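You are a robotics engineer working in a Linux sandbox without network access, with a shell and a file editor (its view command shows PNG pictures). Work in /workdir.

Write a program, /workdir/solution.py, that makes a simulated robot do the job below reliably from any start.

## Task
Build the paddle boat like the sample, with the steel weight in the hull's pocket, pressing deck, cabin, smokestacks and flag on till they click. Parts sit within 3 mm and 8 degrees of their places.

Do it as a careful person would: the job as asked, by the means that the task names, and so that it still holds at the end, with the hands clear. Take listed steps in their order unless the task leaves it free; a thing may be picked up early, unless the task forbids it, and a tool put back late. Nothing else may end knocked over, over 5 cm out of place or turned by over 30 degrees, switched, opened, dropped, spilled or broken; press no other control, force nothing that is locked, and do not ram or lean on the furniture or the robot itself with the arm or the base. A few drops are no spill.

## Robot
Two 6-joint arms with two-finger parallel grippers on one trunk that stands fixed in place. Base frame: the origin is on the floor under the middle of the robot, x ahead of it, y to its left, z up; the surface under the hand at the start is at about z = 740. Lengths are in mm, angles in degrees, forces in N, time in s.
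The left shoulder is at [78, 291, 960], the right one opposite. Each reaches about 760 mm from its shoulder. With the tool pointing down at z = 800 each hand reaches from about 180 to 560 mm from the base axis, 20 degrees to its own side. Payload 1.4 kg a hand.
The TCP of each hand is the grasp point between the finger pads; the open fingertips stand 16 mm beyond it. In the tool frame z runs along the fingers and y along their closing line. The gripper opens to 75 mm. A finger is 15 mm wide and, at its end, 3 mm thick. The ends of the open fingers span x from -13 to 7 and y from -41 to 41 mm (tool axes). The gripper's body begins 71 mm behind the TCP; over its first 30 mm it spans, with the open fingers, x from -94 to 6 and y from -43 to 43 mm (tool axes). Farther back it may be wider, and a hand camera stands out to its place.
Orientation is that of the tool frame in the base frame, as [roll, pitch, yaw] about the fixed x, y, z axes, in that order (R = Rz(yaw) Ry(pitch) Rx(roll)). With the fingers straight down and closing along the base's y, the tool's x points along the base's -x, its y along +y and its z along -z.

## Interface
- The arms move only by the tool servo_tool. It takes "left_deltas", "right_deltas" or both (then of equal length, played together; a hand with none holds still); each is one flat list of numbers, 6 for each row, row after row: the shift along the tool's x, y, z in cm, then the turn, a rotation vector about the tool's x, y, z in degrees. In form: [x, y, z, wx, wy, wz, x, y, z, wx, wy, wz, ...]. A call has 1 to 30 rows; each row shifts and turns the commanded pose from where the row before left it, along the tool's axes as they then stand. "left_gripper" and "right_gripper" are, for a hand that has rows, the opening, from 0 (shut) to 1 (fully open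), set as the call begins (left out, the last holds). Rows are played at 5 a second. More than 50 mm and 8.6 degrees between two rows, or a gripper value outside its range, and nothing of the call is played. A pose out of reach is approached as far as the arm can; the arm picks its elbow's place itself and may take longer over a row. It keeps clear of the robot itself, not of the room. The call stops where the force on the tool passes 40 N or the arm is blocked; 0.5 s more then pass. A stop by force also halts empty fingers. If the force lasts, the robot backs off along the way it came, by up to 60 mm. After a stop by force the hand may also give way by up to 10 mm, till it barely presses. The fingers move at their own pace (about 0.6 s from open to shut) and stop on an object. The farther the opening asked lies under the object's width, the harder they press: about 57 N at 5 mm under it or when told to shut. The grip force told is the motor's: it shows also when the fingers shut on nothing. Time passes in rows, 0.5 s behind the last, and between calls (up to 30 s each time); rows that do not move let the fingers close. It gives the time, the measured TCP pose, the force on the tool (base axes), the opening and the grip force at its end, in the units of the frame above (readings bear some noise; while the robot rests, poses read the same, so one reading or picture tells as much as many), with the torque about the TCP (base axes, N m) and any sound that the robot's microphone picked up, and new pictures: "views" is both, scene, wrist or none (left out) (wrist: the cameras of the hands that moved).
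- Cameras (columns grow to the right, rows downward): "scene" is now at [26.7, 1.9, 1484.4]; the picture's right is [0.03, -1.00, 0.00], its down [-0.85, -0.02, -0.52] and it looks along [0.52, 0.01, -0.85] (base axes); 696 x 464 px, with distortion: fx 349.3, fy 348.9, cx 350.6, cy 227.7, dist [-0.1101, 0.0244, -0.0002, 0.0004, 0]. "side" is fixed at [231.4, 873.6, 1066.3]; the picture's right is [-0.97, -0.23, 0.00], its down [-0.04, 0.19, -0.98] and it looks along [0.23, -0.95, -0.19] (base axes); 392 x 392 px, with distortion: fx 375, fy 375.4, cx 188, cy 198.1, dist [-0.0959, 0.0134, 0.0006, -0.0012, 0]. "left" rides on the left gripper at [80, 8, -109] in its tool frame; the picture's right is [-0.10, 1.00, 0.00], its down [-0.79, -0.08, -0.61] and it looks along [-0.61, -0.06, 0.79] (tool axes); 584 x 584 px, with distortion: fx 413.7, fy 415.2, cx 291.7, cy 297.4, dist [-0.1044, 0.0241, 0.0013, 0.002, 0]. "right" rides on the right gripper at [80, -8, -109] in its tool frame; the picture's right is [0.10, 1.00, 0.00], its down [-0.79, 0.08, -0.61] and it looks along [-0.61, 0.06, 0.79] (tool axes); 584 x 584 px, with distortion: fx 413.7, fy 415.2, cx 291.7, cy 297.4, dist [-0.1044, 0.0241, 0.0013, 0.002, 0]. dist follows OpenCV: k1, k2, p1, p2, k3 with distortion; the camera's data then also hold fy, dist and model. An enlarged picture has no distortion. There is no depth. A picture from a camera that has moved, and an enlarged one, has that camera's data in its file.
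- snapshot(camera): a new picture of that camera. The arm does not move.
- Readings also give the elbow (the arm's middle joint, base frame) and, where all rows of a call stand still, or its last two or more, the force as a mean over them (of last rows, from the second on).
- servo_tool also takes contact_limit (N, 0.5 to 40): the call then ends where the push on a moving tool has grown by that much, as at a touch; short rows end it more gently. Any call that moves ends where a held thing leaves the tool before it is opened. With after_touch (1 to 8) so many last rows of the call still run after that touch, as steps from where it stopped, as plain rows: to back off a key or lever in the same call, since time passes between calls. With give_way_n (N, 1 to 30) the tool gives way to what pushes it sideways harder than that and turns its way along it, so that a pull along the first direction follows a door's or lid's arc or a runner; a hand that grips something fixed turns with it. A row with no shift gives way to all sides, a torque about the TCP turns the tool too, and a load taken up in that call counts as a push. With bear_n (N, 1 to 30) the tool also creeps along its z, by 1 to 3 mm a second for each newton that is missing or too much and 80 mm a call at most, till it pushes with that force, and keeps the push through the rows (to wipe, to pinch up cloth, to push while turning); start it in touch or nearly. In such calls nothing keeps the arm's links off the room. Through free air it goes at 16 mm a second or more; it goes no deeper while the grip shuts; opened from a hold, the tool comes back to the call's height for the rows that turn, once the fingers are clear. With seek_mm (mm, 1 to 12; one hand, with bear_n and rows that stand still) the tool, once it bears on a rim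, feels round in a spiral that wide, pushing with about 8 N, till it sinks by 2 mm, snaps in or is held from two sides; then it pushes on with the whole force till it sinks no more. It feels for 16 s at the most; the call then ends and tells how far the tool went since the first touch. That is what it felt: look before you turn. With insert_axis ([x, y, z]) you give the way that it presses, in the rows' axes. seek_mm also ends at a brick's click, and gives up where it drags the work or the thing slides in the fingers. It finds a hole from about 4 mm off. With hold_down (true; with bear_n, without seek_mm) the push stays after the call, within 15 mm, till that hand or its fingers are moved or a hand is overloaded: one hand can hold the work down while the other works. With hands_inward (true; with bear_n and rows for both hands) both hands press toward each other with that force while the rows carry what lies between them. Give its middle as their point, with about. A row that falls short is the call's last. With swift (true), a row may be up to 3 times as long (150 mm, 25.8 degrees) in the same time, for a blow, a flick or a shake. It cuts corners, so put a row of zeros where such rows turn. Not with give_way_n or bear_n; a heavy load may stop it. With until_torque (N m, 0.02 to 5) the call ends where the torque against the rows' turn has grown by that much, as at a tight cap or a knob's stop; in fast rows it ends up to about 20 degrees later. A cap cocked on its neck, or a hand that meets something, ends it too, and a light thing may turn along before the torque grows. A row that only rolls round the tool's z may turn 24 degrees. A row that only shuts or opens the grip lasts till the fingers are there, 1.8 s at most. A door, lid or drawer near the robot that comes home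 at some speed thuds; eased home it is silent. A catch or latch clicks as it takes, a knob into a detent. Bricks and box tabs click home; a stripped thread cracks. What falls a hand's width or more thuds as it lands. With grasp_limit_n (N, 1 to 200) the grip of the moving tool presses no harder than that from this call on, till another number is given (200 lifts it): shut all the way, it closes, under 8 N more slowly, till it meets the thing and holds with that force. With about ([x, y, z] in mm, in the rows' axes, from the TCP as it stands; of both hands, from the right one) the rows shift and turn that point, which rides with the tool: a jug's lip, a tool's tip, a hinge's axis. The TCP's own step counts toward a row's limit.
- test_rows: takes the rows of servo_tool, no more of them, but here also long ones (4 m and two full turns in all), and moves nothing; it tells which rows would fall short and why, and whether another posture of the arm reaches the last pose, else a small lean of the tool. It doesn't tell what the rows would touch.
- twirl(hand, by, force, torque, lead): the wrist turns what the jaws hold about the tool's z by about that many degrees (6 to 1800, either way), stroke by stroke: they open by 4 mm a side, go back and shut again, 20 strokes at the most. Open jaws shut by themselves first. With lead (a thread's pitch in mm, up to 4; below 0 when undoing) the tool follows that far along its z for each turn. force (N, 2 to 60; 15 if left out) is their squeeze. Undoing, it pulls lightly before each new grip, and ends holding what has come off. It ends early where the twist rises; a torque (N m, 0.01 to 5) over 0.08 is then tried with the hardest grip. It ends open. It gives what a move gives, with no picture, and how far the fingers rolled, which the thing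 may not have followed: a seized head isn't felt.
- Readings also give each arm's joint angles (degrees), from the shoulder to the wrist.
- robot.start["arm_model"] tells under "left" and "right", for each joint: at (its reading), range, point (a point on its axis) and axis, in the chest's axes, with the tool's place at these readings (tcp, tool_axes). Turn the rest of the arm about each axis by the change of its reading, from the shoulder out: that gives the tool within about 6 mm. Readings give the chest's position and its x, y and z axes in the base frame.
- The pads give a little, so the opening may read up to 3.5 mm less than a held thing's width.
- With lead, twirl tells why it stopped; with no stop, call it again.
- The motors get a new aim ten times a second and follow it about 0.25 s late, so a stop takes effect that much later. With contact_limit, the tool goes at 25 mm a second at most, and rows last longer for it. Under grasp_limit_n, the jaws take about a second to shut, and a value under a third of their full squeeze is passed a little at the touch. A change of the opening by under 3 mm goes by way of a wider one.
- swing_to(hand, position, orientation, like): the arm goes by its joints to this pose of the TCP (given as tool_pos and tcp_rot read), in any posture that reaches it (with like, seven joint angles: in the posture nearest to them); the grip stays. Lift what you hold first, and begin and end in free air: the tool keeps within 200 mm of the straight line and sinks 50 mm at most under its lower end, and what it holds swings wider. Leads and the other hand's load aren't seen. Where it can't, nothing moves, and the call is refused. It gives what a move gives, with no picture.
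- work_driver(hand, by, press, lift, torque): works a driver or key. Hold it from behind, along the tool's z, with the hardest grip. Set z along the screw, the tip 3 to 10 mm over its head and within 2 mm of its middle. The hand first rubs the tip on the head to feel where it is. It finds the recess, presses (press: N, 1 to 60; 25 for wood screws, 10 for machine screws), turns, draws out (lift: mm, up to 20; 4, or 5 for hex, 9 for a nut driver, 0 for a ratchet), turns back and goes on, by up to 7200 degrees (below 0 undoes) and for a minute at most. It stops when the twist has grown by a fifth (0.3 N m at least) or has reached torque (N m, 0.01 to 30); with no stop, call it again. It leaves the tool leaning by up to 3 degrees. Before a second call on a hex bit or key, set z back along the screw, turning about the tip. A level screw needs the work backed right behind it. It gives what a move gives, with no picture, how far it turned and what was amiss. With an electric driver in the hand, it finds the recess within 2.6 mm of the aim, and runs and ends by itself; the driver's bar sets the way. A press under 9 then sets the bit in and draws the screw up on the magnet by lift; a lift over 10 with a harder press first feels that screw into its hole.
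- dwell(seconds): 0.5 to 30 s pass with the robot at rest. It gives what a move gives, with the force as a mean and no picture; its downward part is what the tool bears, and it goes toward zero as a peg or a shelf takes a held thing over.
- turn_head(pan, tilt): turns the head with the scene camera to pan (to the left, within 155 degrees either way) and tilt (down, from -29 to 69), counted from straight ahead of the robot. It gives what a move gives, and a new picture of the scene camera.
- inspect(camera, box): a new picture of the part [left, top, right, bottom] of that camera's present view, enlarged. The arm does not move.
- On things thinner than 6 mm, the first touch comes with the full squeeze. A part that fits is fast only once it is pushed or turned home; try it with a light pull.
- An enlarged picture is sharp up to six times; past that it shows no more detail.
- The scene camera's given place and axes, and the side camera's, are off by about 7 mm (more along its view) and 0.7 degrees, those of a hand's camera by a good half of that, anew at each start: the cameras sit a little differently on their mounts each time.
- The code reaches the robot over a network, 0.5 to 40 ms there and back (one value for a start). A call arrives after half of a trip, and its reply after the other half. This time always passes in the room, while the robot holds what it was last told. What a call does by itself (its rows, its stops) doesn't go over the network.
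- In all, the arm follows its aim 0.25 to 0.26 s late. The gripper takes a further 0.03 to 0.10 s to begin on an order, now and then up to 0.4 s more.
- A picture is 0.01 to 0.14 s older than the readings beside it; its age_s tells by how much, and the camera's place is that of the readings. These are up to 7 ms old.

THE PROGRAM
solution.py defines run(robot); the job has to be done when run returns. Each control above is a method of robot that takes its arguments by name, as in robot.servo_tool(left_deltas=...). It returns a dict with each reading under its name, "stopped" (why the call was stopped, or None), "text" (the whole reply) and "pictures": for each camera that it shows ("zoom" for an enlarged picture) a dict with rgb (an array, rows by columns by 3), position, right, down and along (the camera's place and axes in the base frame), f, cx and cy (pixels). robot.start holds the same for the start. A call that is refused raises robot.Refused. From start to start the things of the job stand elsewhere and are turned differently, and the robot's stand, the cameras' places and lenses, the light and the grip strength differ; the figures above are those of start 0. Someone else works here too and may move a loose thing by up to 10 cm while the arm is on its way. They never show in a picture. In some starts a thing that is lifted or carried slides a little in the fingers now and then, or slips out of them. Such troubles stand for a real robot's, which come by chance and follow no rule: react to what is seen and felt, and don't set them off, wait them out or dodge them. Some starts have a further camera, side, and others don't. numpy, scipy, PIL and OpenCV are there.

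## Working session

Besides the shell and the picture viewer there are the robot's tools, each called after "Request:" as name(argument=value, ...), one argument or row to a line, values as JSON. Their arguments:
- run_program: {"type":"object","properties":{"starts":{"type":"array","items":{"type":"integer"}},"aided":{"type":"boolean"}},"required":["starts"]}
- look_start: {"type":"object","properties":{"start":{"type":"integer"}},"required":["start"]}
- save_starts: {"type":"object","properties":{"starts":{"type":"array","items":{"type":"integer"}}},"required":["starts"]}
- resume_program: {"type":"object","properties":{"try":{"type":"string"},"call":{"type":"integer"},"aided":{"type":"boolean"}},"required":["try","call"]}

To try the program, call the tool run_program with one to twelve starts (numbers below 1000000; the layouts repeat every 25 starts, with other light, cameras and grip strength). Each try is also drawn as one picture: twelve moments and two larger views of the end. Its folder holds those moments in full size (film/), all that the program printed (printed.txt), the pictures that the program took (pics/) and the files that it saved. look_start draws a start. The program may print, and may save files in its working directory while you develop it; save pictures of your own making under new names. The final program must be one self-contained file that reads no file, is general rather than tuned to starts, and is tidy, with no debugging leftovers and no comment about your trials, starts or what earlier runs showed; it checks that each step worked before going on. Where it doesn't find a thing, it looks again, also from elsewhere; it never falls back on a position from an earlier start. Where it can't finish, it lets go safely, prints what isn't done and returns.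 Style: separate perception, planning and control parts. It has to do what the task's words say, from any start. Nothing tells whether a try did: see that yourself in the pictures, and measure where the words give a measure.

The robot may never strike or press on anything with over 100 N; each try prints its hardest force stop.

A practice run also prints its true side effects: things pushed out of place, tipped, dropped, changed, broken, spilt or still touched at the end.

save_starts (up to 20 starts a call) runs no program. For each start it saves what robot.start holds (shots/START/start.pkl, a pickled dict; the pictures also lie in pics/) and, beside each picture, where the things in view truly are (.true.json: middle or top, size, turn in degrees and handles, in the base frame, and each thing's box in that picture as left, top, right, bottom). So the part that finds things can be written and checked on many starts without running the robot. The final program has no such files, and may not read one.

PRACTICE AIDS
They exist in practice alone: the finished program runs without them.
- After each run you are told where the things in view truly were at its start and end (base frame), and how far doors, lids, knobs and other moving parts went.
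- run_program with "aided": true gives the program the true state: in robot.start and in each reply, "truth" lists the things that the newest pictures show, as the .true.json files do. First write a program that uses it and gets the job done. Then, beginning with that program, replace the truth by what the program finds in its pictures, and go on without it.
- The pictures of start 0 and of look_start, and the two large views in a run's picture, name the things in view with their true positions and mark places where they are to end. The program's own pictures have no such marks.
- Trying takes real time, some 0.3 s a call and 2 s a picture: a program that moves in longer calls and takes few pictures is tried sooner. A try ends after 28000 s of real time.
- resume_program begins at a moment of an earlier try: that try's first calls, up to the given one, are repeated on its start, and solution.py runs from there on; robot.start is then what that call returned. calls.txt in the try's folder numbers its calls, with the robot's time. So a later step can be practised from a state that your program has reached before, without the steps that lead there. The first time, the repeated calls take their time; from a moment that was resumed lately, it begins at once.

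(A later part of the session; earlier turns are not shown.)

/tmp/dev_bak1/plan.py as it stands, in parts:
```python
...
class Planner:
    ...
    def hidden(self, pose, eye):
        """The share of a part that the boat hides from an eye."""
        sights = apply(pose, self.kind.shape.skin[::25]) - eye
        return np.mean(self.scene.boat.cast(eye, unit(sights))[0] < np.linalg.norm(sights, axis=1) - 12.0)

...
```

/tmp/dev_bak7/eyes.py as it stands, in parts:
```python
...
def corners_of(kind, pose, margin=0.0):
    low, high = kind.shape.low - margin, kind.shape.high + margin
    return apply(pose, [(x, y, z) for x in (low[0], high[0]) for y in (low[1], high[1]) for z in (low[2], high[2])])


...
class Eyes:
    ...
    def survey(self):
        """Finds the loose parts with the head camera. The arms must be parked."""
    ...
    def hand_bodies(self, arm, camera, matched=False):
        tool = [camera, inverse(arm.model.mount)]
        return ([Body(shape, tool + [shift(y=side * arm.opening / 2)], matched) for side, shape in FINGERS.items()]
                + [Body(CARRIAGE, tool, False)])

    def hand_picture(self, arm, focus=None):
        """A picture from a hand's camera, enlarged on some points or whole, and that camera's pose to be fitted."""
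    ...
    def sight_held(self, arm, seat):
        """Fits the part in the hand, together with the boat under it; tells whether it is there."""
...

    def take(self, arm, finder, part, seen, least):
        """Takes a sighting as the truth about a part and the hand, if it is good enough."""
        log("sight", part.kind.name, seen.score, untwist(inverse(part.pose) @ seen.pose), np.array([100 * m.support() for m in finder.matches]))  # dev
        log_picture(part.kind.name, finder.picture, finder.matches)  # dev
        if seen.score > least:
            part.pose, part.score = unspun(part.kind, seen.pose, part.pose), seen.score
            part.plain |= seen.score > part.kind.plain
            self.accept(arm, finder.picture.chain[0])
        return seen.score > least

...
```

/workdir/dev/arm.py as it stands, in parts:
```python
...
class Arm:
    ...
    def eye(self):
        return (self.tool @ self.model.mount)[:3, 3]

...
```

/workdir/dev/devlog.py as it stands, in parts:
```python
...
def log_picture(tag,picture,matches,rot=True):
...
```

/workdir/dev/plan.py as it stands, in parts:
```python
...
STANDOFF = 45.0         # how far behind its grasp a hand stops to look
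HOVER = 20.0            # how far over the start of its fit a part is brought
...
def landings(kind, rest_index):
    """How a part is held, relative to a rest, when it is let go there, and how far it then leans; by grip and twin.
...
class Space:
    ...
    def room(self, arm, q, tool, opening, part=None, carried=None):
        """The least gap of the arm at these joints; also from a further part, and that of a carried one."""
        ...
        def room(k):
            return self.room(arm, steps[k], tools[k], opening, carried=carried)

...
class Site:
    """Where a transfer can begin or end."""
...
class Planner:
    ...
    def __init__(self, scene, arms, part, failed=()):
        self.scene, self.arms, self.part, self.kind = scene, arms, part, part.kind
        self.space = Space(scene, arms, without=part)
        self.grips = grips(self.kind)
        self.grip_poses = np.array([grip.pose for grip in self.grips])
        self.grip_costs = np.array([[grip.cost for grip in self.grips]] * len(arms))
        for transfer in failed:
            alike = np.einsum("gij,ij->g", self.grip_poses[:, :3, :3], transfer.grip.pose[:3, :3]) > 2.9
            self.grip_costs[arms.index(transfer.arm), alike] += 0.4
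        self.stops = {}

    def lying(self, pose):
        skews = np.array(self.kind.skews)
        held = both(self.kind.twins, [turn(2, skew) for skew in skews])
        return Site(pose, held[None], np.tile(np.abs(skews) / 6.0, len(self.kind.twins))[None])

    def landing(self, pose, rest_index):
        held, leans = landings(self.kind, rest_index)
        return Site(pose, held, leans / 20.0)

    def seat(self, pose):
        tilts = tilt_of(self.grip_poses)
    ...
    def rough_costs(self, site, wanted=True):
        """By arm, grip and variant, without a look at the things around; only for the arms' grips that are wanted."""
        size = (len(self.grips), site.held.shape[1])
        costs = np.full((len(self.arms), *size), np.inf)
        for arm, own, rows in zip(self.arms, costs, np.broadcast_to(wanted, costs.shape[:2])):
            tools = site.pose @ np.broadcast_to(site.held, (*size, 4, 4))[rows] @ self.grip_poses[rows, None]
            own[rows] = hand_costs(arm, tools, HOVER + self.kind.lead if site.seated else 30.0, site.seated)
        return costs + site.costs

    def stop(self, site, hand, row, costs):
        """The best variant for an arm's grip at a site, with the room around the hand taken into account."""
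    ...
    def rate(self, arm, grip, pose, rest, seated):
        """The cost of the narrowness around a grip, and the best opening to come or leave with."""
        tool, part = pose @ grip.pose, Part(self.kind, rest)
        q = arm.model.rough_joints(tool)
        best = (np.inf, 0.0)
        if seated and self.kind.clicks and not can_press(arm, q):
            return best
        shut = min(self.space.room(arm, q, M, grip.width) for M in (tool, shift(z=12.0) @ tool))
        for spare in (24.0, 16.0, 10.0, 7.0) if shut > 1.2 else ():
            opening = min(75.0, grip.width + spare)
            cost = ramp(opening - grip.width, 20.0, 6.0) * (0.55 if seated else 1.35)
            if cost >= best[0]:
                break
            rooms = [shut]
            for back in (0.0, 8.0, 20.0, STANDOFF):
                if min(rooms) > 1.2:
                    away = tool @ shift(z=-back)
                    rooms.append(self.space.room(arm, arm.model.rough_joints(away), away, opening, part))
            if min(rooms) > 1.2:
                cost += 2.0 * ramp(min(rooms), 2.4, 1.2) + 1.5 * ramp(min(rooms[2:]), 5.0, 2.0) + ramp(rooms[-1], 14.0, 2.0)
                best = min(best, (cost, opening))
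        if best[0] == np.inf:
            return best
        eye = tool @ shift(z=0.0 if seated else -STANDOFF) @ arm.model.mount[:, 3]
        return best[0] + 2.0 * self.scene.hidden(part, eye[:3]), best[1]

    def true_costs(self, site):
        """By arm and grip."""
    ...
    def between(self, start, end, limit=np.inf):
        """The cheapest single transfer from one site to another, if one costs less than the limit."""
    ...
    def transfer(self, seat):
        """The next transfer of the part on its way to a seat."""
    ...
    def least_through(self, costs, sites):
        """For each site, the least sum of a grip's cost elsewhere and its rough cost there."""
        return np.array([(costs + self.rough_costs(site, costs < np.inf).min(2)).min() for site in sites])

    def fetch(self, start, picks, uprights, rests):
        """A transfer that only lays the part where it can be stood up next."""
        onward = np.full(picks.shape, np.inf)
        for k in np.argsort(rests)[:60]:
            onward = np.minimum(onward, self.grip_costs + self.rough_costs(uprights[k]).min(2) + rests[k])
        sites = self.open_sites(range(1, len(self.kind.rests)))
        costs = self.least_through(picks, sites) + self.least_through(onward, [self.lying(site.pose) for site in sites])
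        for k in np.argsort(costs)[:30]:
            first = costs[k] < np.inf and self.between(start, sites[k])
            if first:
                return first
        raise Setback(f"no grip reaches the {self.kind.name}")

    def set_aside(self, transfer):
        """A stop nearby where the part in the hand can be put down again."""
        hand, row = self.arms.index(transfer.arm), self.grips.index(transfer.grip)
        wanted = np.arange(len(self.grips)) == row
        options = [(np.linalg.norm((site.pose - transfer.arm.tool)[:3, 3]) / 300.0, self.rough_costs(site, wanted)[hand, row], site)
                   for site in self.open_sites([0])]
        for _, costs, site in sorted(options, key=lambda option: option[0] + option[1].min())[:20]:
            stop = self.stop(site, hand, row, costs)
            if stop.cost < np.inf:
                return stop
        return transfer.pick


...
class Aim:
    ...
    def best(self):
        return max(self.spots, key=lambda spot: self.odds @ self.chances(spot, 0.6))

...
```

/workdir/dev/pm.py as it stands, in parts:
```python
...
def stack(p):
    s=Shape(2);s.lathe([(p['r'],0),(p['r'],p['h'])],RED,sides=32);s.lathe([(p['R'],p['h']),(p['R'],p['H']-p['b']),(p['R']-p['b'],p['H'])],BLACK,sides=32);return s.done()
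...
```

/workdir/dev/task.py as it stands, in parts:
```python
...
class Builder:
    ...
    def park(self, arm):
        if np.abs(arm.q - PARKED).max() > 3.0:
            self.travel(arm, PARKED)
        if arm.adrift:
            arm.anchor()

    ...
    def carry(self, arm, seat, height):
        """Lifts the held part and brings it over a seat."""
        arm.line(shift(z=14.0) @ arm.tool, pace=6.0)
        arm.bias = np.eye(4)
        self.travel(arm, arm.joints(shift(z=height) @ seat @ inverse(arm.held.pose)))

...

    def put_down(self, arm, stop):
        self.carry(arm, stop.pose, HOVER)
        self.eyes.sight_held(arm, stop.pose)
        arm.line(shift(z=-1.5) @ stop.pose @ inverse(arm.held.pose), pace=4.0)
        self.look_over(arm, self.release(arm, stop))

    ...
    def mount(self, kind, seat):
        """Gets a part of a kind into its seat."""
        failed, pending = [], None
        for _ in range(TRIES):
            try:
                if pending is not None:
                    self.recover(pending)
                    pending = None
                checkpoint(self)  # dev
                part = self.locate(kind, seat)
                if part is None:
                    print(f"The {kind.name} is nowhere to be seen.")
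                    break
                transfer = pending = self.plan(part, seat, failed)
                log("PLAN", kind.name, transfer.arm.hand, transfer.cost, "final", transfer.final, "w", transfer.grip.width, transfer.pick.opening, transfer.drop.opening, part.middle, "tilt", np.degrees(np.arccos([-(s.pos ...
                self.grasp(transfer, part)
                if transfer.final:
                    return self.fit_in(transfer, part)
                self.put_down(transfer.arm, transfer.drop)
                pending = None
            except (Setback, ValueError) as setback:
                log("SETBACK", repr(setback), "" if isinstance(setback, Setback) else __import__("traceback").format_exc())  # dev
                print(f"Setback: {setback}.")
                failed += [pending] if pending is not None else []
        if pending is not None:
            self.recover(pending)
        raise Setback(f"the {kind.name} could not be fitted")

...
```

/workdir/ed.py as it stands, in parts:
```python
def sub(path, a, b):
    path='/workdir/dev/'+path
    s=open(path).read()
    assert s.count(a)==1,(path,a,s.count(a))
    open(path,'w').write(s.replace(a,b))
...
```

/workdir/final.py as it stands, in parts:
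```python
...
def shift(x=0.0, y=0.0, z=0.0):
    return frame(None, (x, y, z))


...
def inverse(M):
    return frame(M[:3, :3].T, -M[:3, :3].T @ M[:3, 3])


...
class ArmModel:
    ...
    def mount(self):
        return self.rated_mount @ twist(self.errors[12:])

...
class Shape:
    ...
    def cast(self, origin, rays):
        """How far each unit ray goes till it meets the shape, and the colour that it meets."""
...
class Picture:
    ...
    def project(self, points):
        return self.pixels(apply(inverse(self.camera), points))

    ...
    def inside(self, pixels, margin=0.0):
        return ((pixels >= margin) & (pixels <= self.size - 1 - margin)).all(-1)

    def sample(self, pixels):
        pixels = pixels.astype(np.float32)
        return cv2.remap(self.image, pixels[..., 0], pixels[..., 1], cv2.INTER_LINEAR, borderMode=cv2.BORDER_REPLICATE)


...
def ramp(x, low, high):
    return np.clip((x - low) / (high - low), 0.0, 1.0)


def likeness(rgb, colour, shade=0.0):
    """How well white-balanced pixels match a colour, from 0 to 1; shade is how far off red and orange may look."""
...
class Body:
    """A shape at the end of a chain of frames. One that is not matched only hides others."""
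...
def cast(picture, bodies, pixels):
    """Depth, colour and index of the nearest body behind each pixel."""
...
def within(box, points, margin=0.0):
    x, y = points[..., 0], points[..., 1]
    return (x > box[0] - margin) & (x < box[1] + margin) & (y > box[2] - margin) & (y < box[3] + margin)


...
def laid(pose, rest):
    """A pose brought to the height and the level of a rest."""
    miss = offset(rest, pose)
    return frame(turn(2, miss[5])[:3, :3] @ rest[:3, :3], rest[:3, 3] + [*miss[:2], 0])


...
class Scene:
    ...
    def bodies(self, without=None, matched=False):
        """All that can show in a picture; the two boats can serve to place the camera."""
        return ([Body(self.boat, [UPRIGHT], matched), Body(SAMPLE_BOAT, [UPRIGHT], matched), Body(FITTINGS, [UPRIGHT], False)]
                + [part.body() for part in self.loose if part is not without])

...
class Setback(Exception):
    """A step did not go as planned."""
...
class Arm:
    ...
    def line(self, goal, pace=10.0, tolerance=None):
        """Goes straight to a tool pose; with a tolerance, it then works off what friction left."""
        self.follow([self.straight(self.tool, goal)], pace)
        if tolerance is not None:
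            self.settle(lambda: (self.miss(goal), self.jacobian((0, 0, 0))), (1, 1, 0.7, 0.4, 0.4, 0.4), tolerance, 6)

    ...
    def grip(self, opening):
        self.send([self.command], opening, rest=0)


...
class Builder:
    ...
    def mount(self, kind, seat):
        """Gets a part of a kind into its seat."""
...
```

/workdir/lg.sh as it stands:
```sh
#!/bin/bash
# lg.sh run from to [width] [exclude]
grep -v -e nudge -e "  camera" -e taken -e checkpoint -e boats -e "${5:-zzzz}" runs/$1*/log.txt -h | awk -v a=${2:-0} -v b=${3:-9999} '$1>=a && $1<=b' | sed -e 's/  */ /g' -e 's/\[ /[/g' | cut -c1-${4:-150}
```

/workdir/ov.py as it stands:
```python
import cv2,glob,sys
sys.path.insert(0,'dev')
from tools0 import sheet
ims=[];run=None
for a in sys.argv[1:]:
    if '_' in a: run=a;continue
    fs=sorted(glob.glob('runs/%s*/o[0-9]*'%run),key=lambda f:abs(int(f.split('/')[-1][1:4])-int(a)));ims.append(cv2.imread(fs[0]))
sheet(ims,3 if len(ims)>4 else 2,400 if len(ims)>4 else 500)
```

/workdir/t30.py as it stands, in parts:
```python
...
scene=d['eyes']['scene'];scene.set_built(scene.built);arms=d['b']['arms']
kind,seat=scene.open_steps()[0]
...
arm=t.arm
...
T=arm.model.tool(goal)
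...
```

```bash
cd /workdir; cat ed.py; grep -n "def ramp" -A4 dev/*.py; python - <<'E'
from ed import *
sub('plan.py','''            self.grip_costs[arms.index(transfer.arm), alike] += 0.4
        self.stops = {}
''','''            self.grip_costs[arms.index(transfer.arm), alike] += 0.4
        self.failed, self.stops = failed, {}
''')
sub('plan.py','''        held, leans = landings(self.kind, rest_index)
        return Site(pose, held, leans / 20.0)
''','''        held, leans = landings(self.kind, rest_index)
        failures = sum(gap(pose, transfer.drop.rest)[0] < 40.0 for transfer in self.failed)
        return Site(pose, held, leans / 20.0 + 0.6 * failures)
''')
sub('plan.py','''        eye = tool @ shift(z=0.0 if seated else -STANDOFF) @ arm.model.mount[:, 3]
        return best[0] + 2.0 * self.scene.hidden(part, eye[:3]), best[1]
''','''        eye = tool @ shift(z=0.0 if seated else -STANDOFF) @ arm.model.mount[:, 3]
        overhead = self.space.room(arm, q, shift(z=2 * HOVER) @ tool, grip.width)
        return best[0] + 2.0 * self.scene.hidden(part, eye[:3]) + 4.0 * ramp(overhead - shut, -0.5, -4.0), best[1]
''')
E
python t30.py 2>&1 | head -18 | cut -c1-200
```

```text
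def sub(path, a, b):
    path='/workdir/dev/'+path
    s=open(path).read()
    assert s.count(a)==1,(path,a,s.count(a))
    open(path,'w').write(s.replace(a,b))
def between(path, a, b, new):
    """replace from the start of a up to the start of b"""
    path='/workdir/dev/'+path
    s=open(path).read()
    assert s.count(a)==1,(path,a,s.count(a))
    i=s.index(a); j=s.index(b,i+1) if b else len(s)
    open(path,'w').write(s[:i]+new+s[j:])
dev/fit.py:70:def ramp(x, low, high):
dev/fit.py-71-    return np.clip((x - low) / (high - low), 0.0, 1.0)
dev/fit.py-72-
dev/fit.py-73-
dev/fit.py-74-def likeness(rgb, colour, shade=0.0):
smokestack [-46.1 -72.2   9.2]
flag [76.7 74.  23.5]
smokestack [ 18.4 -64.1  13.5]
right 8.191956795904261 [ 234.8 -106.8    8.9] [-34.  -78.4   8.9]
[ 11.8  35.1 105.5  43.9  85.4  79.2] [-59.8  24.9 142.6  43.1  67.1  34.1]
[ 11.8  35.1 105.5  43.9  85.4  79.2] [-47.6 -76.   38.9] 11.498894499935837
[  4.7  34.1 109.2  43.8  83.6  74.7] [ -9.9 -54.9  34.9] -6.156227058048552
[ -2.5  33.  112.9  43.8  81.7  70.2] [ 28.  -40.5  32.1] -4.84396660420294
[ -9.7  32.  116.6  43.7  79.9  65.7] [ 64.8 -32.3  30.3] -2.372079984292818
[-16.8  31.  120.3  43.6  78.1  61.2] [ 99.7 -29.9  29.6] 2.7494970972402157
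[-24.   30.  124.1  43.5  76.2  56.7] [131.8 -32.7  29.8] 3.439653782784145
[-31.2  29.  127.8  43.4  74.4  52.1] [160.5 -39.7  31.1] -11.108500133757204
[-38.3  28.  131.5  43.3  72.6  47.6] [185.1 -50.3  33.2] -8.320605832189656
[-45.5  27.  135.2  43.2  70.7  43.1] [205.3 -63.3  36.3] -1.3458450503706842
[-52.7  25.9 138.9  43.2  68.9  38.6] [220.9 -78.   40.1] 10.829021145800652
[-59.8  24.9 142.6  43.1  67.1  34.1] [231.9 -93.4  44.8] 5.14155294356155
there is no free way
0 {'around': np.float64(4.5), 'own': array([  6.5, 280. ]), 'arm': np.float64(23.5), 'apart': np.float64(532.2), 'low': np.float64(33.8), 'room': np.float64(4.5), 'jm': np.float64(32.3), 'base': array
```

```bash
cd /workdir; python ov.py 043_start252 12 191 2>&1 | tail -2; grep -n "STACK = " -B12 -A14 dev/models.py | head -90
```

```text
234-            lean_limit=30.0, lead=4.0, bite=0.4, hover=9.0, clicks=True)
235-RING = Kind("life ring", ring_shape(), both(turns(0, 180), turns(2, 15)), folds=0, spot=(ORANGE, (0, 0, 0)), areas=(150, 1100),
236-            holds=(Hold((0,), 28, (-3, 3), -2.4), Hold((0,), 28, (-3, 3), -0.5, cost=0.8)),
237-            lean_limit=30.0, lead=18.0, play=1.4, axis=2)
238-CABIN = Kind("cabin", cabin_shape(), np.array(turns(2, 180)), (UPRIGHT, turn(0, 85), ON_END), 2,
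239-             spot=(YELLOW, (0, 0, 14)), areas=(500, 4000),
240-             holds=(Hold((0,), 40, (21, 24), 11.0),
241-                    Hold((90,), 56, (21, 24), 13.0, cost=0.3),
242-                    Hold(ALL_ROUND, 8, (24, 30), 26.0, (15, 0), 2.5, False),
243-                    Hold((90, 270), 56, (-18, 18), 0.0, (0, -20), 1.0, False, turn(0, 85)),
244-                    Hold((0, 180), 40, (-26, 26), 8.0, (20, 0), 1.0, False, ON_END)),
245-             lean_limit=25.0, lead=12.0, clicks=True)
246:STACK = Kind("smokestack", stack_shape(), np.array(turns(2, 15)), (UPRIGHT, LYING_DOWN), 0, spot=(RED, (0, 0, 10)), areas=(25, 600),
247-             holds=(Hold((0,), 19, (0, 27), 9.0),
248-                    Hold((0,), 19, (0, 27), 16.0, cost=0.4),
249-                    Hold((0, 180), 19, (-2, 2), -4.5, (20, 0), 1.0, False, LYING_DOWN),
250-                    Hold((90, 270), 27, (-8, 8), 0.0, (13.5, 0), 1.5, False, LYING_DOWN)),
251-             lean_limit=15.0, lead=8.5, clicks=True, axis=2)
252-FLAG = Kind("flag", flag_shape(), UPRIGHT[None], (UPRIGHT,) + FALLEN_FLAG, spot=(GREEN, (8, 0, 37.5)), areas=(8, 260), tries=8,
253-            holds=(Hold(ALL_ROUND, 16, (0, 15), 6.0),
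254-                   Hold(ALL_ROUND, 16, (0, 15), 8.0, cost=0.5),
255-                   *(Hold((0, 180), 16, (-2, 2), -4.0, (x, 0), 1.0, False, rest) for rest in FALLEN_FLAG for x in (9, 13))),
256-            lean_limit=15.0, lead=9.0, bite=3.0, clicks=True)
257-DECK_TOP, ROOF_TOP = 30.0, 54.0
258-BUILD_ORDER = [(WEIGHT, shift(AXLE_X, 0, 8.5)), (AXLE, shift(AXLE_X, 0, 20)), (DECK, shift(z=DECK_TOP)),
259-               (RING, shift(-59, 0, DECK_TOP + 5)), (CABIN, shift(-7, 0, DECK_TOP)), (STACK, shift(-22, 0, ROOF_TOP)),
260-               (STACK, shift(8, 0, ROOF_TOP)), (FLAG, shift(45, 0, DECK_TOP))]
```

View /workdir/v/a.png

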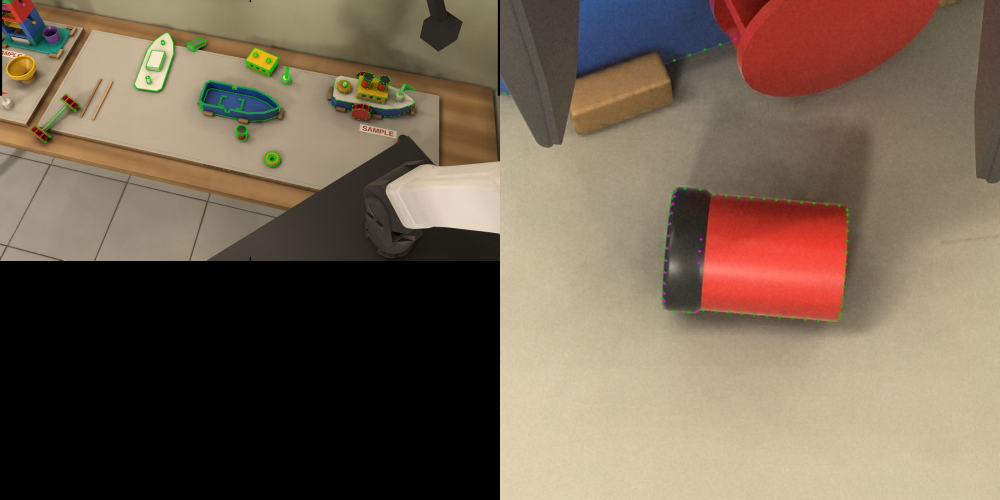

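```bash
cd /workdir; ./lg.sh 043_start252 0 60 170 | grep -v placed | head -70; grep -n -i "smokestack" all_truth.txt | sed -n 1,12p; ls shots | tr '\n' ' '
```

```text
 12 11 head 0.93
 12 11 found cabin 0.79 [18.1 108.9 15.8] lean 0 up 1.0
 12 11 found paddle wheel axle 0.88 [-334.4 -115.6 14.2] lean 10 up 1.0
 12 11 found smokestack 0.83 [18.4 -64.1 13.5] lean 0 up 1.0
 12 11 found life ring 0.84 [84.3 -99.1 5. ] lean 0 up 1.0
 12 11 found flag 0.78 [76.6 74.1 23.5] lean 0 up 1.0
 12 11 found deck 0.96 [-198.4 68.4 11.7] lean 0 up 1.0
 12 11 found steel weight 0.91 [-132.4 131.6 2.7] lean 22 up 0.9
 12 11 route 1 32.00
 14 21 mount [-2.4 2. 4.2 0.1 -0. 0.1] [100. 89.8]
 14 21 route 3 32.00
 17 31 route 3 32.00
 19 37 calibrated left 3 [0.1 0.3 -0.1 -1.2 -0.3 -0.5 5.4 0.8 0.6 0.5 -1. -0.2 0.1 0.4 0.6 -0. -0.1 -0.1]
 19 37 route 1 32.00
 20 43 route 1 32.00
 22 46 mount [4. -1.2 -4.6 -0. 0.1 0.1] [99.7 100. ]
 22 46 route 1 32.00
 24 50 route 1 32.00
 26 55 calibrated right 3 [-0.2 0.1 0.2 -4.3 -0.7 4.6 -10.3 -3.7 1.5 0.1 -0.9 -0.7 -0. 0.2 -0. -0. -0. -0. ]
 26 55 PLAN steel weight right 8.93 final False w 18 42.00 42.00 [-132.4 131.6 2.7] tilt [42.8 35. ]
 26 55 route 3 32.00
 28 63 sight steel weight 0.93 [1.4 1.2 -0. -1.1 -0.7 1.6] [32.]
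 30 64 sight steel weight 0.97 [1.5 0.6 0.3 1.2 -0.4 -0.2] [39.6]
 32 68 gripped 17.10 18
 33 69 route 3 12.00
 36 84 sight steel weight 0.99 [0.1 -0.4 0.3 -0.2 -1.9 1.1] [90.3 95.7]
 40 90 sight steel weight 0.45 [5.4 2.1 0.3 -0.2 -0.1 -1.5] [15.2 81.6]
 40 90 route 2 32.00
 42 97 sight steel weight 0.44 [1.6 4. -0. 0. 0.1 2.5] [20.8 84.6]
 43 97 search None steel weight 0.78 [-81.2 -58.2 8.9]
 44 97 sight steel weight 0.77 [2.7 -0. -0.1 -0.2 -1.4 -0.2] [43.7 92.3]
 44 97 search None steel weight 0.66 [-39. -56.5 5.4]
 45 97 sight steel weight 0.42 [0.2 -0.3 0. 0. 0. 3. ] [17. 89.]
 45 97 search 5.00 steel weight 0.74 [-84.1 -59.4 9.8]
 45 97 search 5.00 steel weight 0.67 [-18.4 -46.4 14. ]
 45 97 search 27.60 steel weight 0.76 [-71.2 -70.6 34.7]
 45 97 search 27.60 steel weight 0.60 [-23.7 -58.6 36.1]
 45 97 SETBACK Setback('the steel weight is not where it was') 
 45 97 route 1 32.00
 53 105 head 0.92
 53 105 found cabin 0.79 [18.1 108.9 15.8] lean 0 up 1.0
 53 105 found paddle wheel axle 0.88 [-334.4 -115.4 14.1] lean 10 up 1.0
 53 105 found smokestack 0.92 [-46.1 -72.2 9.2] lean 0 up 0.0
 53 105 found life ring 0.84 [84.2 -99.1 5. ] lean 0 up 1.0
 53 105 found flag 0.76 [76.7 74. 23.5] lean 0 up 1.0
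 53 105 found deck 0.96 [-198.4 68.4 11.7] lean 0 up 1.0
 53 105 found steel weight 1.00 [-97.5 -66. 5.5] lean 0 up 1.0
 53 105 found smokestack 0.83 [18.4 -64.1 13.5] lean 0 up 1.0
 53 105 PLAN steel weight right 0.49 final True w 18 42.00 34.00 [-97.5 -66. 5.5] tilt [0.2 0. ]
 53 105 route 1 32.00
 55 112 sight steel weight 0.99 [2. 0.7 -0.6 -0.1 -0.2 0. ] [78.5]
 57 113 sight steel weight 1.00 [-0.2 -0.2 -0. -0. -0.8 0.1] [79.9]
8:    red smokestack [342.0, -89.0, 765.0] [19.0, 19.0, 27.0] 144.0 0
9:    red smokestack [466.0, -278.0, 765.0] [19.0, 19.0, 27.0] -60.0 0
24:    red smokestack [419.0, -117.0, 765.0] [19.0, 19.0, 27.0] 36.0 0
25:    red smokestack [422.0, -294.0, 765.0] [19.0, 19.0, 27.0] -95.0 0
39:    red smokestack [181.0, -471.0, 765.0] [19.0, 19.0, 27.0] 65.0 0
40:    red smokestack [353.0, -228.0, 765.0] [19.0, 19.0, 27.0] 155.0 0
54:    red smokestack [422.0, -450.0, 765.0] [19.0, 19.0, 27.0] -42.0 0
55:    red smokestack [473.0, 27.0, 765.0] [19.0, 19.0, 27.0] 60.0 0
68:    red smokestack [448.0, -216.0, 765.0] [19.0, 19.0, 27.0] 132.0 0
69:    red smokestack [514.0, -267.0, 765.0] [19.0, 19.0, 27.0] -155.0 0
82:    red smokestack [373.0, 17.0, 765.0] [19.0, 19.0, 27.0] 120.0 0
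83:    red smokestack [456.0, -311.0, 765.0] [19.0, 19.0, 27.0] 64.0 0
0 1 10 11 12 13 14 15 16 17 18 19 2 20 21 22 23 24 3 4 5 6 7 8 9 
```

```bash
cd /workdir; sed -n 30,45p all_truth.txt; ls runs/043_start252 | grep -v -e '^o' -e '^v' -e '^c'; ls runs/043_start252/film; python ov.py 043_start252 14 17 19 22 24 26 2>&1 | tail -2
```

```text
    yellow cabin [669.0, 171.0, 756.0] [56.0, 40.0, 32.0] -80.0 0
    yellow hopper [490.0, 348.0, 773.0] [54.0, 54.0, 40.0] -90.0 0
== 2 ['scene', 'right', 'left', 'side'] [316.2, 346.8, 967.7] [211.3, -327.4, 968.2] [0.1, -0.2, 960.0] [-31.3, 64.1]
    blue hull [411.0, -260.0, 766.0] [154.0, 58.0, 28.0] -135.0 0
    boat work board [401.0, -260.0, 750.0] [756.0, 255.0, 20.0] -135.0 0
    green flag [409.0, -367.0, 775.0] [30.0, 16.0, 47.0] 149.0 0
    orange life ring [282.0, -250.0, 757.0] [28.0, 28.0, 10.0] 170.0 0
    paddle wheel axle [568.0, 59.0, 765.0] [36.0, 92.0, 36.0] -157.0 13
    red pennant [647.0, 124.0, 782.0] [30.0, 16.0, 61.0] -135.0 0
    red smokestack [181.0, -471.0, 765.0] [19.0, 19.0, 27.0] 65.0 0
    red smokestack [353.0, -228.0, 765.0] [19.0, 19.0, 27.0] 155.0 0
    sample boat [284.0, -487.0, 793.0] [154.0, 92.0, 82.0] -135.0 0
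    steel weight [600.0, -260.0, 753.0] [40.0, 18.0, 11.0] 109.0 21
    white deck [599.0, -168.0, 764.0] [154.0, 58.0, 24.0] -41.0 0
    yellow cabin [475.0, -351.0, 768.0] [56.0, 40.0, 32.0] 30.0 0
== 3 ['scene', 'right', 'left', 'side'] [306.6, 375.7, 968.0] [302.0, -252.6, 970.3] [-0.0, -0.1, 959.8] [-9.4, 57.6]
film
film.png
log.txt
pics
printed.txt
solution.py
00_0s.png
01_21s.png
02_50s.png
03_78s.png
04_104s.png
05_124s.png
06_167s.png
07_212s.png
08_267s.png
09_330s.png
10_434s.png
11_535s.png
```

View /workdir/runs/043_start252/film.png

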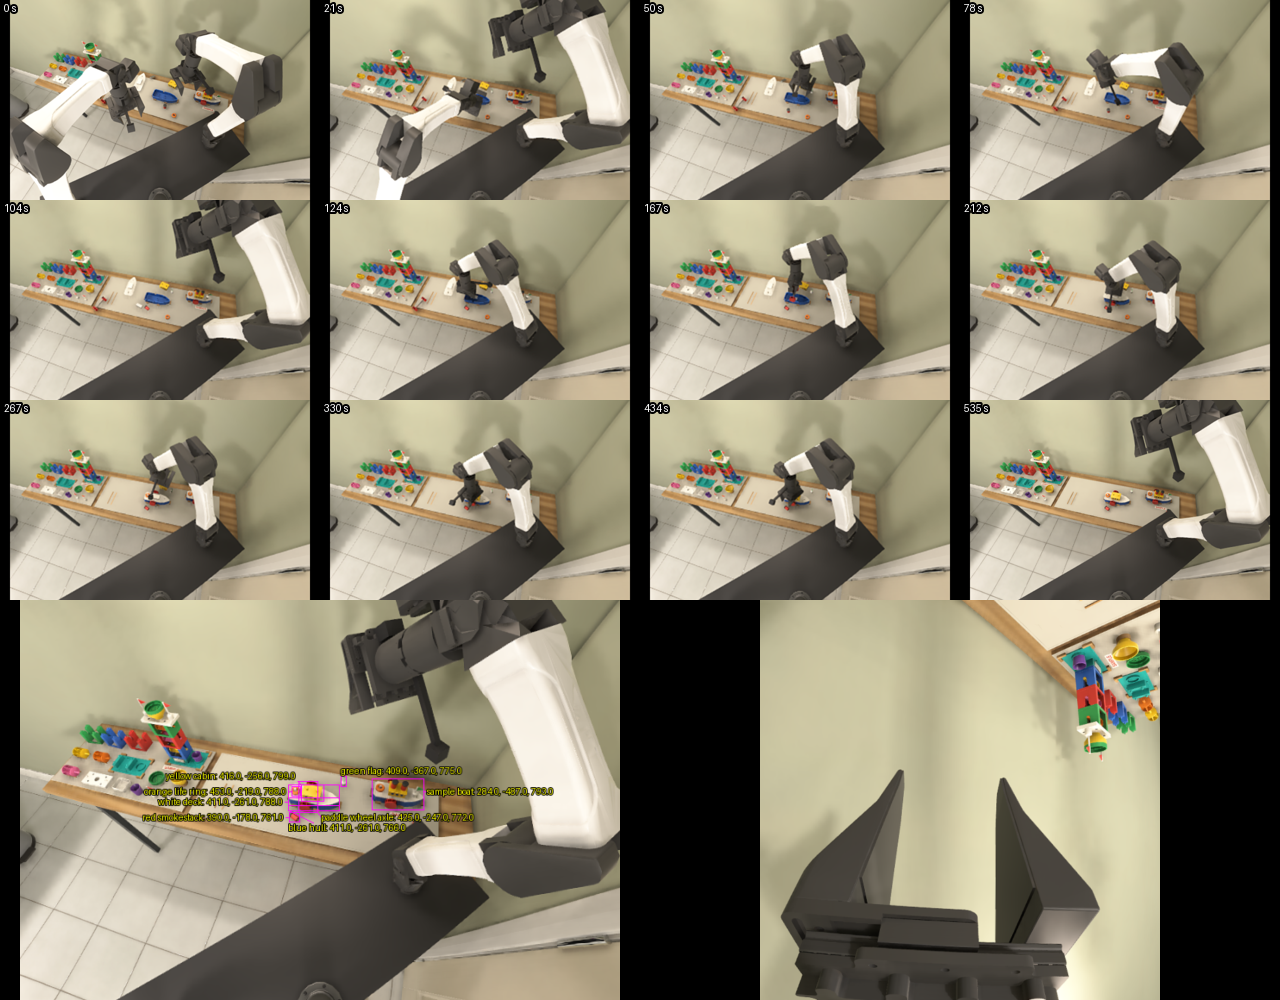

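```bash
cd /workdir; python ov.py 043_start252 36 40 42 43 2>&1 | tail -2; awk '$1>=26 && $1<=46' runs/043_start252/log.txt | cut -c1-220 | grep -v -e nudge -e "search "; sed -n 30,44p runs/043_start252/calls.txt | cut -c1-200
```

```text
 26    55 >> taken
 26    55 boats 0.84
 26    55   camera [ 1.  -0.1 -1.2  0.1 -0.2  0.1]
 26    55 calibrated right 3 [ -0.2   0.1   0.2  -4.3  -0.7   4.6 -10.3  -3.7   1.5   0.1  -0.9  -0.7  -0.    0.2  -0.   -0.   -0.   -0. ]
 26    55 checkpoint cpu 9
 26    55 PLAN steel weight right 8.93 final False w 18 42.00 42.00 [-132.4  131.6    2.7] tilt [42.8 35. ]
 26    55 route 3 32.00
 28    63   placed 0.00 False [0. 0. 0. 0. 0. 0.]
 28    63 sight steel weight 0.93 [ 1.4  1.2 -0.  -1.1 -0.7  1.6] [32.]
 28    63   camera [ 0.1  0.  -0.2 -0.   0.   0. ]
 30    64   placed 0.00 False [ 0. -0.  0.  0.  0.  0.]
 30    64 sight steel weight 0.97 [ 1.5  0.6  0.3  1.2 -0.4 -0.2] [39.6]
 30    64   camera [ 0.1 -0.  -0.2 -0.   0.   0. ]
 32    68 gripped 17.10 18
 33    69 route 3 12.00
 36    84   placed 0.81 False [ 1.1 -0.8  0.3  0.1  0.3  0.1]
 36    84 sight steel weight 0.99 [ 0.1 -0.4  0.3 -0.2 -1.9  1.1] [90.3 95.7]
 36    84   camera [ 1.1 -0.8  0.2  0.   0.3  0.1]
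 40    90   placed 0.46 False [-1.1  0.1 -0.2 -0.  -0.3 -0. ]
 40    90 sight steel weight 0.45 [ 5.4  2.1  0.3 -0.2 -0.1 -1.5] [15.2 81.6]
 40    90 route 2 32.00
 42    97   placed 0.49 False [-0.4  0.4 -0.1 -0.  -0.1 -0. ]
 42    97 sight steel weight 0.44 [ 1.6  4.  -0.   0.   0.1  2.5] [20.8 84.6]
 43    97 >> taken
 43    97   placed 0.86 False [-0.2  0.1 -0.1 -0.1 -0.1 -0.1]
 44    97   placed 0.80 False [-0.4  0.3 -0.1 -0.  -0.1 -0. ]
 44    97 sight steel weight 0.77 [ 2.7 -0.  -0.1 -0.2 -1.4 -0.2] [43.7 92.3]
 45    97   placed 0.83 False [-0.3  0.2  0.1 -0.1 -0.1 -0.1]
 45    97 sight steel weight 0.42 [ 0.2 -0.3  0.   0.   0.   3. ] [17. 89.]
 45    97 SETBACK Setback('the steel weight is not where it was') 
 45    97 checkpoint cpu 17
 45    97 route 1 32.00
30 64.2 s inspect
31 66.2 s servo_tool
32 67.6 s servo_tool
33 69.2 s servo_tool
34 78.2 s servo_tool
35 83.9 s servo_tool
36 84.0 s inspect
37 86.4 s servo_tool
38 87.4 s servo_tool
39 89.5 s servo_tool
40 89.6 s inspect
41 97.3 s servo_tool
42 97.4 s inspect
43 97.7 s snapshot
44 98.3 s inspect
```

View /workdir/v/a.png

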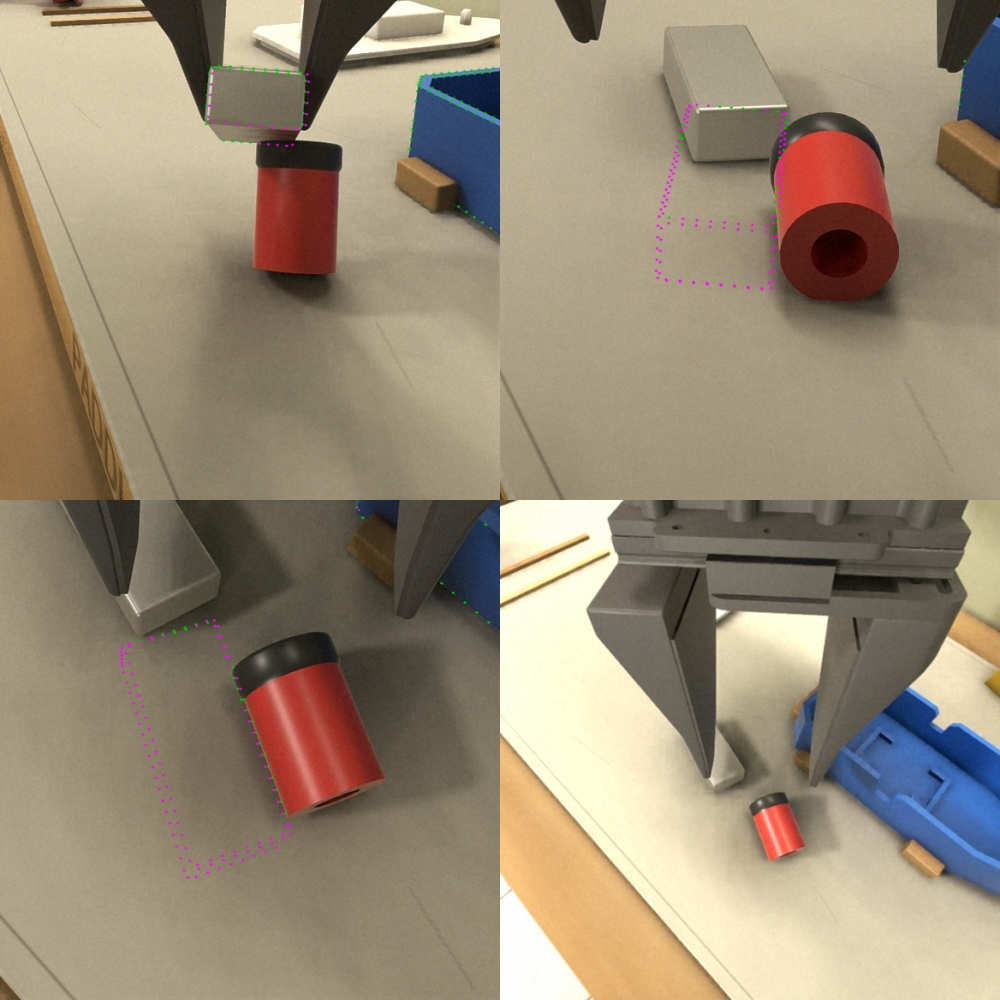

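```bash
cd /workdir; sed -n 1,125p dev/fit.py; sed -n 1,75p dev/see.py
```

```text
import numpy as np
import cv2
from geom import *
from shapes import *


class Pose:
    """A frame to be estimated, with its prior: a standard deviation for each of its own six axes, or a covariance."""

    def __init__(self, M, spread=None):
        self.M, self.prior = M.copy(), M.copy()
        spread = np.asarray(spread, float) if spread is not None else None
        self.information = None if spread is None else np.diag(spread ** -2.0) if spread.ndim == 1 else np.linalg.inv(spread)
        self.covariance = None


def compose(chain):
    M = np.eye(4)
    for link in chain:
        M = M @ (link.M if isinstance(link, Pose) else link)
    return M


def reported_pose(data):
    u, _, vt = np.linalg.svd(np.array([data["right"], data["down"], data["along"]]).T)
    return frame(u @ vt, data["position"])


class Picture:
    """An image with its pinhole model and the chain of frames that places its camera."""

    def __init__(self, data, chain=None, white=(1.0, 1.0, 1.0)):
        self.f, self.centre = float(data["f"]), np.array([data["cx"], data["cy"]], float) - PIXEL_ORIGIN
        rgb = np.ascontiguousarray(data["rgb"])
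        if "dist" in data:
            seen = np.array([[self.f, 0, self.centre[0]], [0, data["fy"], self.centre[1]], [0, 0, 1]])
            ideal = np.array([[self.f, 0, self.centre[0]], [0, self.f, self.centre[1]], [0, 0, 1]])
            rgb = cv2.undistort(rgb, seen, np.asarray(data["dist"], float), None, ideal)
        self.rgb = rgb
        self.size = np.array(rgb.shape[1::-1])
        self.image = cv2.GaussianBlur(rgb.astype(np.float32) / np.float32(white), (0, 0), 0.7)
        self.reported = reported_pose(data)
        self.chain = chain if chain is not None else [self.reported]

    @property
    def camera(self):
        return compose(self.chain)

    def pixels(self, local):
        return local[..., :2] / np.maximum(local[..., 2:], 1.0) * self.f + self.centre

    def project(self, points):
        return self.pixels(apply(inverse(self.camera), points))

    def rays(self, pixels):
        flat = (np.asarray(pixels, float) - self.centre) / self.f
        return unit(np.concatenate([flat, np.ones_like(flat[..., :1])], -1))

    def inside(self, pixels, margin=0.0):
        return ((pixels >= margin) & (pixels <= self.size - 1 - margin)).all(-1)

    def sample(self, pixels):
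        pixels = pixels.astype(np.float32)
        return cv2.remap(self.image, pixels[..., 0], pixels[..., 1], cv2.INTER_LINEAR, borderMode=cv2.BORDER_REPLICATE)


PIXEL_ORIGIN = 0.5


def ramp(x, low, high):
    return np.clip((x - low) / (high - low), 0.0, 1.0)


def likeness(rgb, colour, shade=0.0):
    """How well white-balanced pixels match a colour, from 0 to 1; shade is how far off red and orange may look."""
    r, g, b = rgb[..., 0] + 4, rgb[..., 1] + 4, rgb[..., 2] + 4
    if colour in (BLUE, NAVY):
        return ramp((b - r) / (b + r), 0.08, 0.22)
    if colour == YELLOW:
        return ramp((g - b) / (g + b), 0.12, 0.3) * ramp(g / r, 0.68, 0.76) * ramp(r / g, 0.85, 0.95)
    if colour == RED:
        return ramp((r - g) / (r + g) + shade / 2, 0.2, 0.36) * ramp((g - b) / (r - b + 1e-3) - shade, 0.3, 0.2)
    if colour == ORANGE:
        return (ramp((r - b) / (r + b) + 1.4 * shade, 0.38, 0.52) * ramp((g - b) / (r - b + 1e-3) + shade / 2, 0.15, 0.25)
                * ramp(g / r - shade / 4, 0.8, 0.72))
    if colour == GREEN:
        return ramp((g - r) / (g + r), 0.07, 0.2) * ramp(g / b, 1.0, 1.15)
    top, low = np.maximum(np.maximum(r, g), b), np.minimum(np.minimum(r, g), b)
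    if colour in (BLACK, GREY):
        return ramp(top, 135.0, 85.0) * ramp(top - low, 45.0, 25.0)
    return ramp((top - low) / (top + low), 0.3 if colour == STEEL else 0.24, 0.14)


class Body:
    """A shape at the end of a chain of frames. One that is not matched only hides others."""

    def __init__(self, shape, chain, matched=True):
        self.shape, self.chain, self.matched = shape, chain, matched

    @property
    def place(self):
        return compose(self.chain)


def cast(picture, bodies, pixels):
    """Depth, colour and index of the nearest body behind each pixel."""
    rays, camera = picture.rays(pixels), picture.camera
    depth, colour, owner = np.full(len(rays), np.inf), np.full(len(rays), -1), np.full(len(rays), -1)
    for k, body in enumerate(bodies):
        M = inverse(body.place) @ camera
        d, c = body.shape.cast(M[:3, 3], rays @ M[:3, :3].T)
        nearer = d < depth
        depth[nearer], colour[nearer], owner[nearer] = d[nearer], c[nearer], k
    return depth, colour, owner


class Edges:
    """The edge points of a body that a picture should show, and the steps of colour found across them."""

    def __init__(self, picture, body, bodies, limit=400):
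        self.picture, self.body = picture, body
        shape, M = body.shape, inverse(picture.camera) @ body.place
        eye = inverse(M)[:3, 3]
        view = unit(eye - shape.points)
        facing_a, facing_b = (shape.normal_a * view).sum(1), (shape.normal_b * view).sum(1)
from scene import *

LYING = (4.0, 4.0, 0.8, 1.0, 1.0, 10.0)     # how far a part at rest may lie off a guess
LEANING = (4.0, 4.0, 3.0, 7.0, 7.0, 10.0)   # the same for one that leans


def whiteness(rgb):
    """The colour cast of a picture, from its pale pixels."""
    pixels = rgb[::4, ::4].reshape(-1, 3).astype(float)
    top, low = pixels.max(1), pixels.min(1)
    saturation = (top - low) / (top + low + 1)
    lit = (low > 70) & (top < 250)
    if lit.sum() < 50:
        return np.ones(3)
    pale = pixels[lit & (saturation <= max(0.14, np.percentile(saturation[lit], 15)))]
    return np.median(pale / pale.mean(1, keepdims=True), axis=0)


def mosaic(tiles):
    """Joins enlarged pictures from one viewpoint into one picture's data."""
    pictures = [Picture(tile) for tile in tiles]
    along = unit(sum(p.reported[:3, 2] for p in pictures))
    right = unit(np.cross(pictures[0].reported[:3, 1], along))
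    axes = np.array([right, np.cross(along, right), along]).T
    f = float(np.median([p.f for p in pictures]))
    warps = [np.diag([f, f, 1.0]) @ axes.T @ p.reported[:3, :3]
             @ np.linalg.inv([[p.f, 0, p.centre[0]], [0, p.f, p.centre[1]], [0, 0, 1]]) for p in pictures]
    corners = np.vstack([cv2.perspectiveTransform(rectangle(0, p.size[0], 0, p.size[1])[None], warp)[0]
                         for p, warp in zip(pictures, warps)])
    low = corners.min(0)
    size = tuple(int(n) for n in corners.max(0) - low)
    total = np.zeros((size[1], size[0], 4), np.float32)
    for p, warp in zip(pictures, warps):
        fade = np.outer(*[np.clip(np.minimum(np.arange(n), np.arange(n)[::-1]) / 25.0, 0.001, 1) for n in p.size[::-1]])
        layer = np.dstack([p.rgb * fade[..., None], fade]).astype(np.float32)
        total += cv2.warpPerspective(layer, np.array([[1, 0, -low[0]], [0, 1, -low[1]], [0, 0, 1]]) @ warp, size)
    return dict(rgb=(total[..., :3] / np.maximum(total[..., 3:], 1e-6)).astype(np.uint8), f=f,
                cx=PIXEL_ORIGIN - low[0], cy=PIXEL_ORIGIN - low[1], position=tiles[0]["position"],
                right=axes[:, 0], down=axes[:, 1], along=along)


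def outlines(picture, bodies, grow=0, colour=None):
    """The pixels that the bodies cover, or only their pieces of one colour."""
    mask = np.zeros(picture.size[::-1], np.uint8)
    for body in bodies:
        M = inverse(picture.camera) @ body.place
        for solid in body.shape.solids:
            local = apply(M, solid[1])
            if local[:, 2].min() > 10 and colour in (None, solid[2]):
                cv2.fillConvexPoly(mask, cv2.convexHull(picture.pixels(local).round().astype(np.int32)), 1)
    return cv2.dilate(mask, np.ones((2 * grow + 1,) * 2, np.uint8)) > 0


def on_level(picture, pixels, height):
    """Where the rays of these pixels meet a level plane."""
    camera = picture.camera
    rays = picture.rays(pixels) @ camera[:3, :3].T
    return camera[:3, 3] + rays * ((height - camera[2, 3]) / np.minimum(rays[..., 2:], -1e-3))


def scale_at(picture, point):
    """Pixels per millimetre at a point."""
    return picture.f / np.linalg.norm(point - picture.camera[:3, 3])


class Finder:
    """Finds parts in one picture whose camera is placed. With a level given, they lie on that plane.

    Of the known bodies, the first is the boat."""

    def __init__(self, picture, known, level=None):
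        self.picture, self.known, self.level = picture, list(known), level
        self.masks, self.matches = {}, []

    def mask(self, colour):
```

```bash
cd /workdir; python - <<'E'
from ed import *
sub('task.py','''    def put_down(self, arm, stop):
        self.carry(arm, stop.pose, HOVER)
        self.eyes.sight_held(arm, stop.pose)
''','''    def put_down(self, arm, stop, wary=False):
        """Lays the held part on the board. If wary, it first looks whether the spot is still free."""
        self.carry(arm, stop.pose, 2 * HOVER)
        if wary and self.eyes.spot_taken(arm, stop.rest):
            self.park(arm)
            self.eyes.survey()
            raise Setback(f"something lies where the {arm.held.kind.name} was to be set down")
        arm.line(shift(z=HOVER) @ stop.pose @ inverse(arm.held.pose))
        self.eyes.sight_held(arm, stop.pose)
''')
sub('task.py','self.put_down(transfer.arm, transfer.drop)','self.put_down(transfer.arm, transfer.drop, wary=True)')
sub('plan.py','HOVER + self.kind.lead if site.seated else 30.0','HOVER + (self.kind.lead if site.seated else HOVER)')
between('plan.py','''        costs = self.least_through(picks, sites) + self.least_through(onward, [self.lying(site.pose) for site in sites])
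''','''    def set_aside''','''        rests = self.least_through(onward, [self.lying(site.pose) for site in sites])
        costs, best, limit = self.least_through(picks, sites) + rests, None, np.inf
        for k in np.argsort(costs)[:30]:
            first = costs[k] < limit and self.between(start, sites[k], limit - rests[k])
            if first:
                best, limit = first, first.cost + rests[k]
        if best is None:
            raise Setback(f"no grip reaches the {self.kind.name}")
        return best

''')
sub('eyes.py','''    def take(self, arm, finder''','''    def spot_taken(self, arm, rest):
        """Whether something coloured shows on the board where the held part is to be laid."""
        corners = corners_of(arm.held.kind, rest, 10.0)
        picture, camera = self.hand_picture(arm, corners)
        x, y = np.meshgrid(*[np.arange(column.min(), column.max(), 2.0) for column in corners.T[:2]])
        points = np.stack([x, y, 0 * x], -1)
        pixels = picture.project(points)
        known = self.scene.bodies() + self.hand_bodies(arm, camera) + [Body(arm.held.kind.shape, [arm.tool @ arm.held.pose])]
        bare = (cast(picture, known, pixels.reshape(-1, 2))[2] < 0).reshape(x.shape) & picture.inside(pixels) & within(BOARD, points)
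        coloured = np.max([likeness(picture.sample(pixels), colour) for colour in (RED, ORANGE, YELLOW, GREEN)], axis=0) > 0.5
        log("spot", bare.sum(), (bare & coloured).sum())  # dev
        log_picture("spot", picture, [])  # dev
        return cv2.erode(np.uint8(bare & coloured), np.ones((5, 5), np.uint8), borderValue=0).any()

    def take(self, arm, finder''')
E
python t30.py 2>&1 | head -18 | cut -c1-200
```

```text
smokestack [-46.1 -72.2   9.2]
flag [76.7 74.  23.5]
smokestack [ 18.4 -64.1  13.5]
right 1.404470513377397 [ 130.8 -106.8    9. ] [-34.  -78.4   8.9]
[19.9 48.3 82.5 58.1 90.2 -3. ] [  1.6  19.4 130.9  38.8  89.1  11.5]
[19.9 48.3 82.5 58.1 90.2 -3. ] [-50.8 -69.9  34.5] 11.987057968053175
[18.1 45.4 87.3 56.2 90.1 -1.6] [-34.6 -66.3  36.8] 1.117640757057867
[16.2 42.5 92.2 54.3 90.  -0.1] [-17.8 -63.9  38.7] -1.9656800796693767
[14.4 39.6 97.  52.3 89.9  1.3] [ -0.7 -62.8  40.3] -6.952406897611986
[ 12.6  36.7 101.8  50.4  89.7   2.8] [ 16.7 -62.9  41.6] -6.050001466018731
[ 10.7  33.9 106.7  48.5  89.6   4.3] [ 34.3 -64.3  42.4] -3.9414898165319183
[  8.9  31.  111.5  46.5  89.5   5.7] [ 52.  -67.   42.9] 9.65345330953108
[  7.1  28.1 116.4  44.6  89.4   7.2] [ 69.6 -71.   42.9] 22.04073946579998
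[  5.2  25.2 121.2  42.7  89.3   8.6] [ 87.2 -76.2  42.5] 21.676730502503137
[  3.4  22.3 126.   40.7  89.2  10.1] [104.5 -82.8  41.7] 20.889533264128694
[  1.6  19.4 130.9  38.8  89.1  11.5] [121.5 -90.5  40.5] 5.966592538883567
([[array([19.9, 47.7, 81.8, 59.6, 90.2, -3. ]), array([19.9, 47. , 81.1, 61. , 90.2, -3. ]), array([19.9, 46.4, 80.4, 62.4, 90.2, -3. ]), array([19.9, 45.7, 79.7, 63.8, 90.2, -3. ]), array([19.9, 45.1
0 {'around': np.float64(5.2), 'own': array([  7.2, 198.6]), 'arm': np.float64(113.6), 'apart': np.float64(465.7), 'low': np.float64(72.8), 'room': np.float64(5.2), 'jm': np.float64(44.0), 'base': arra
```

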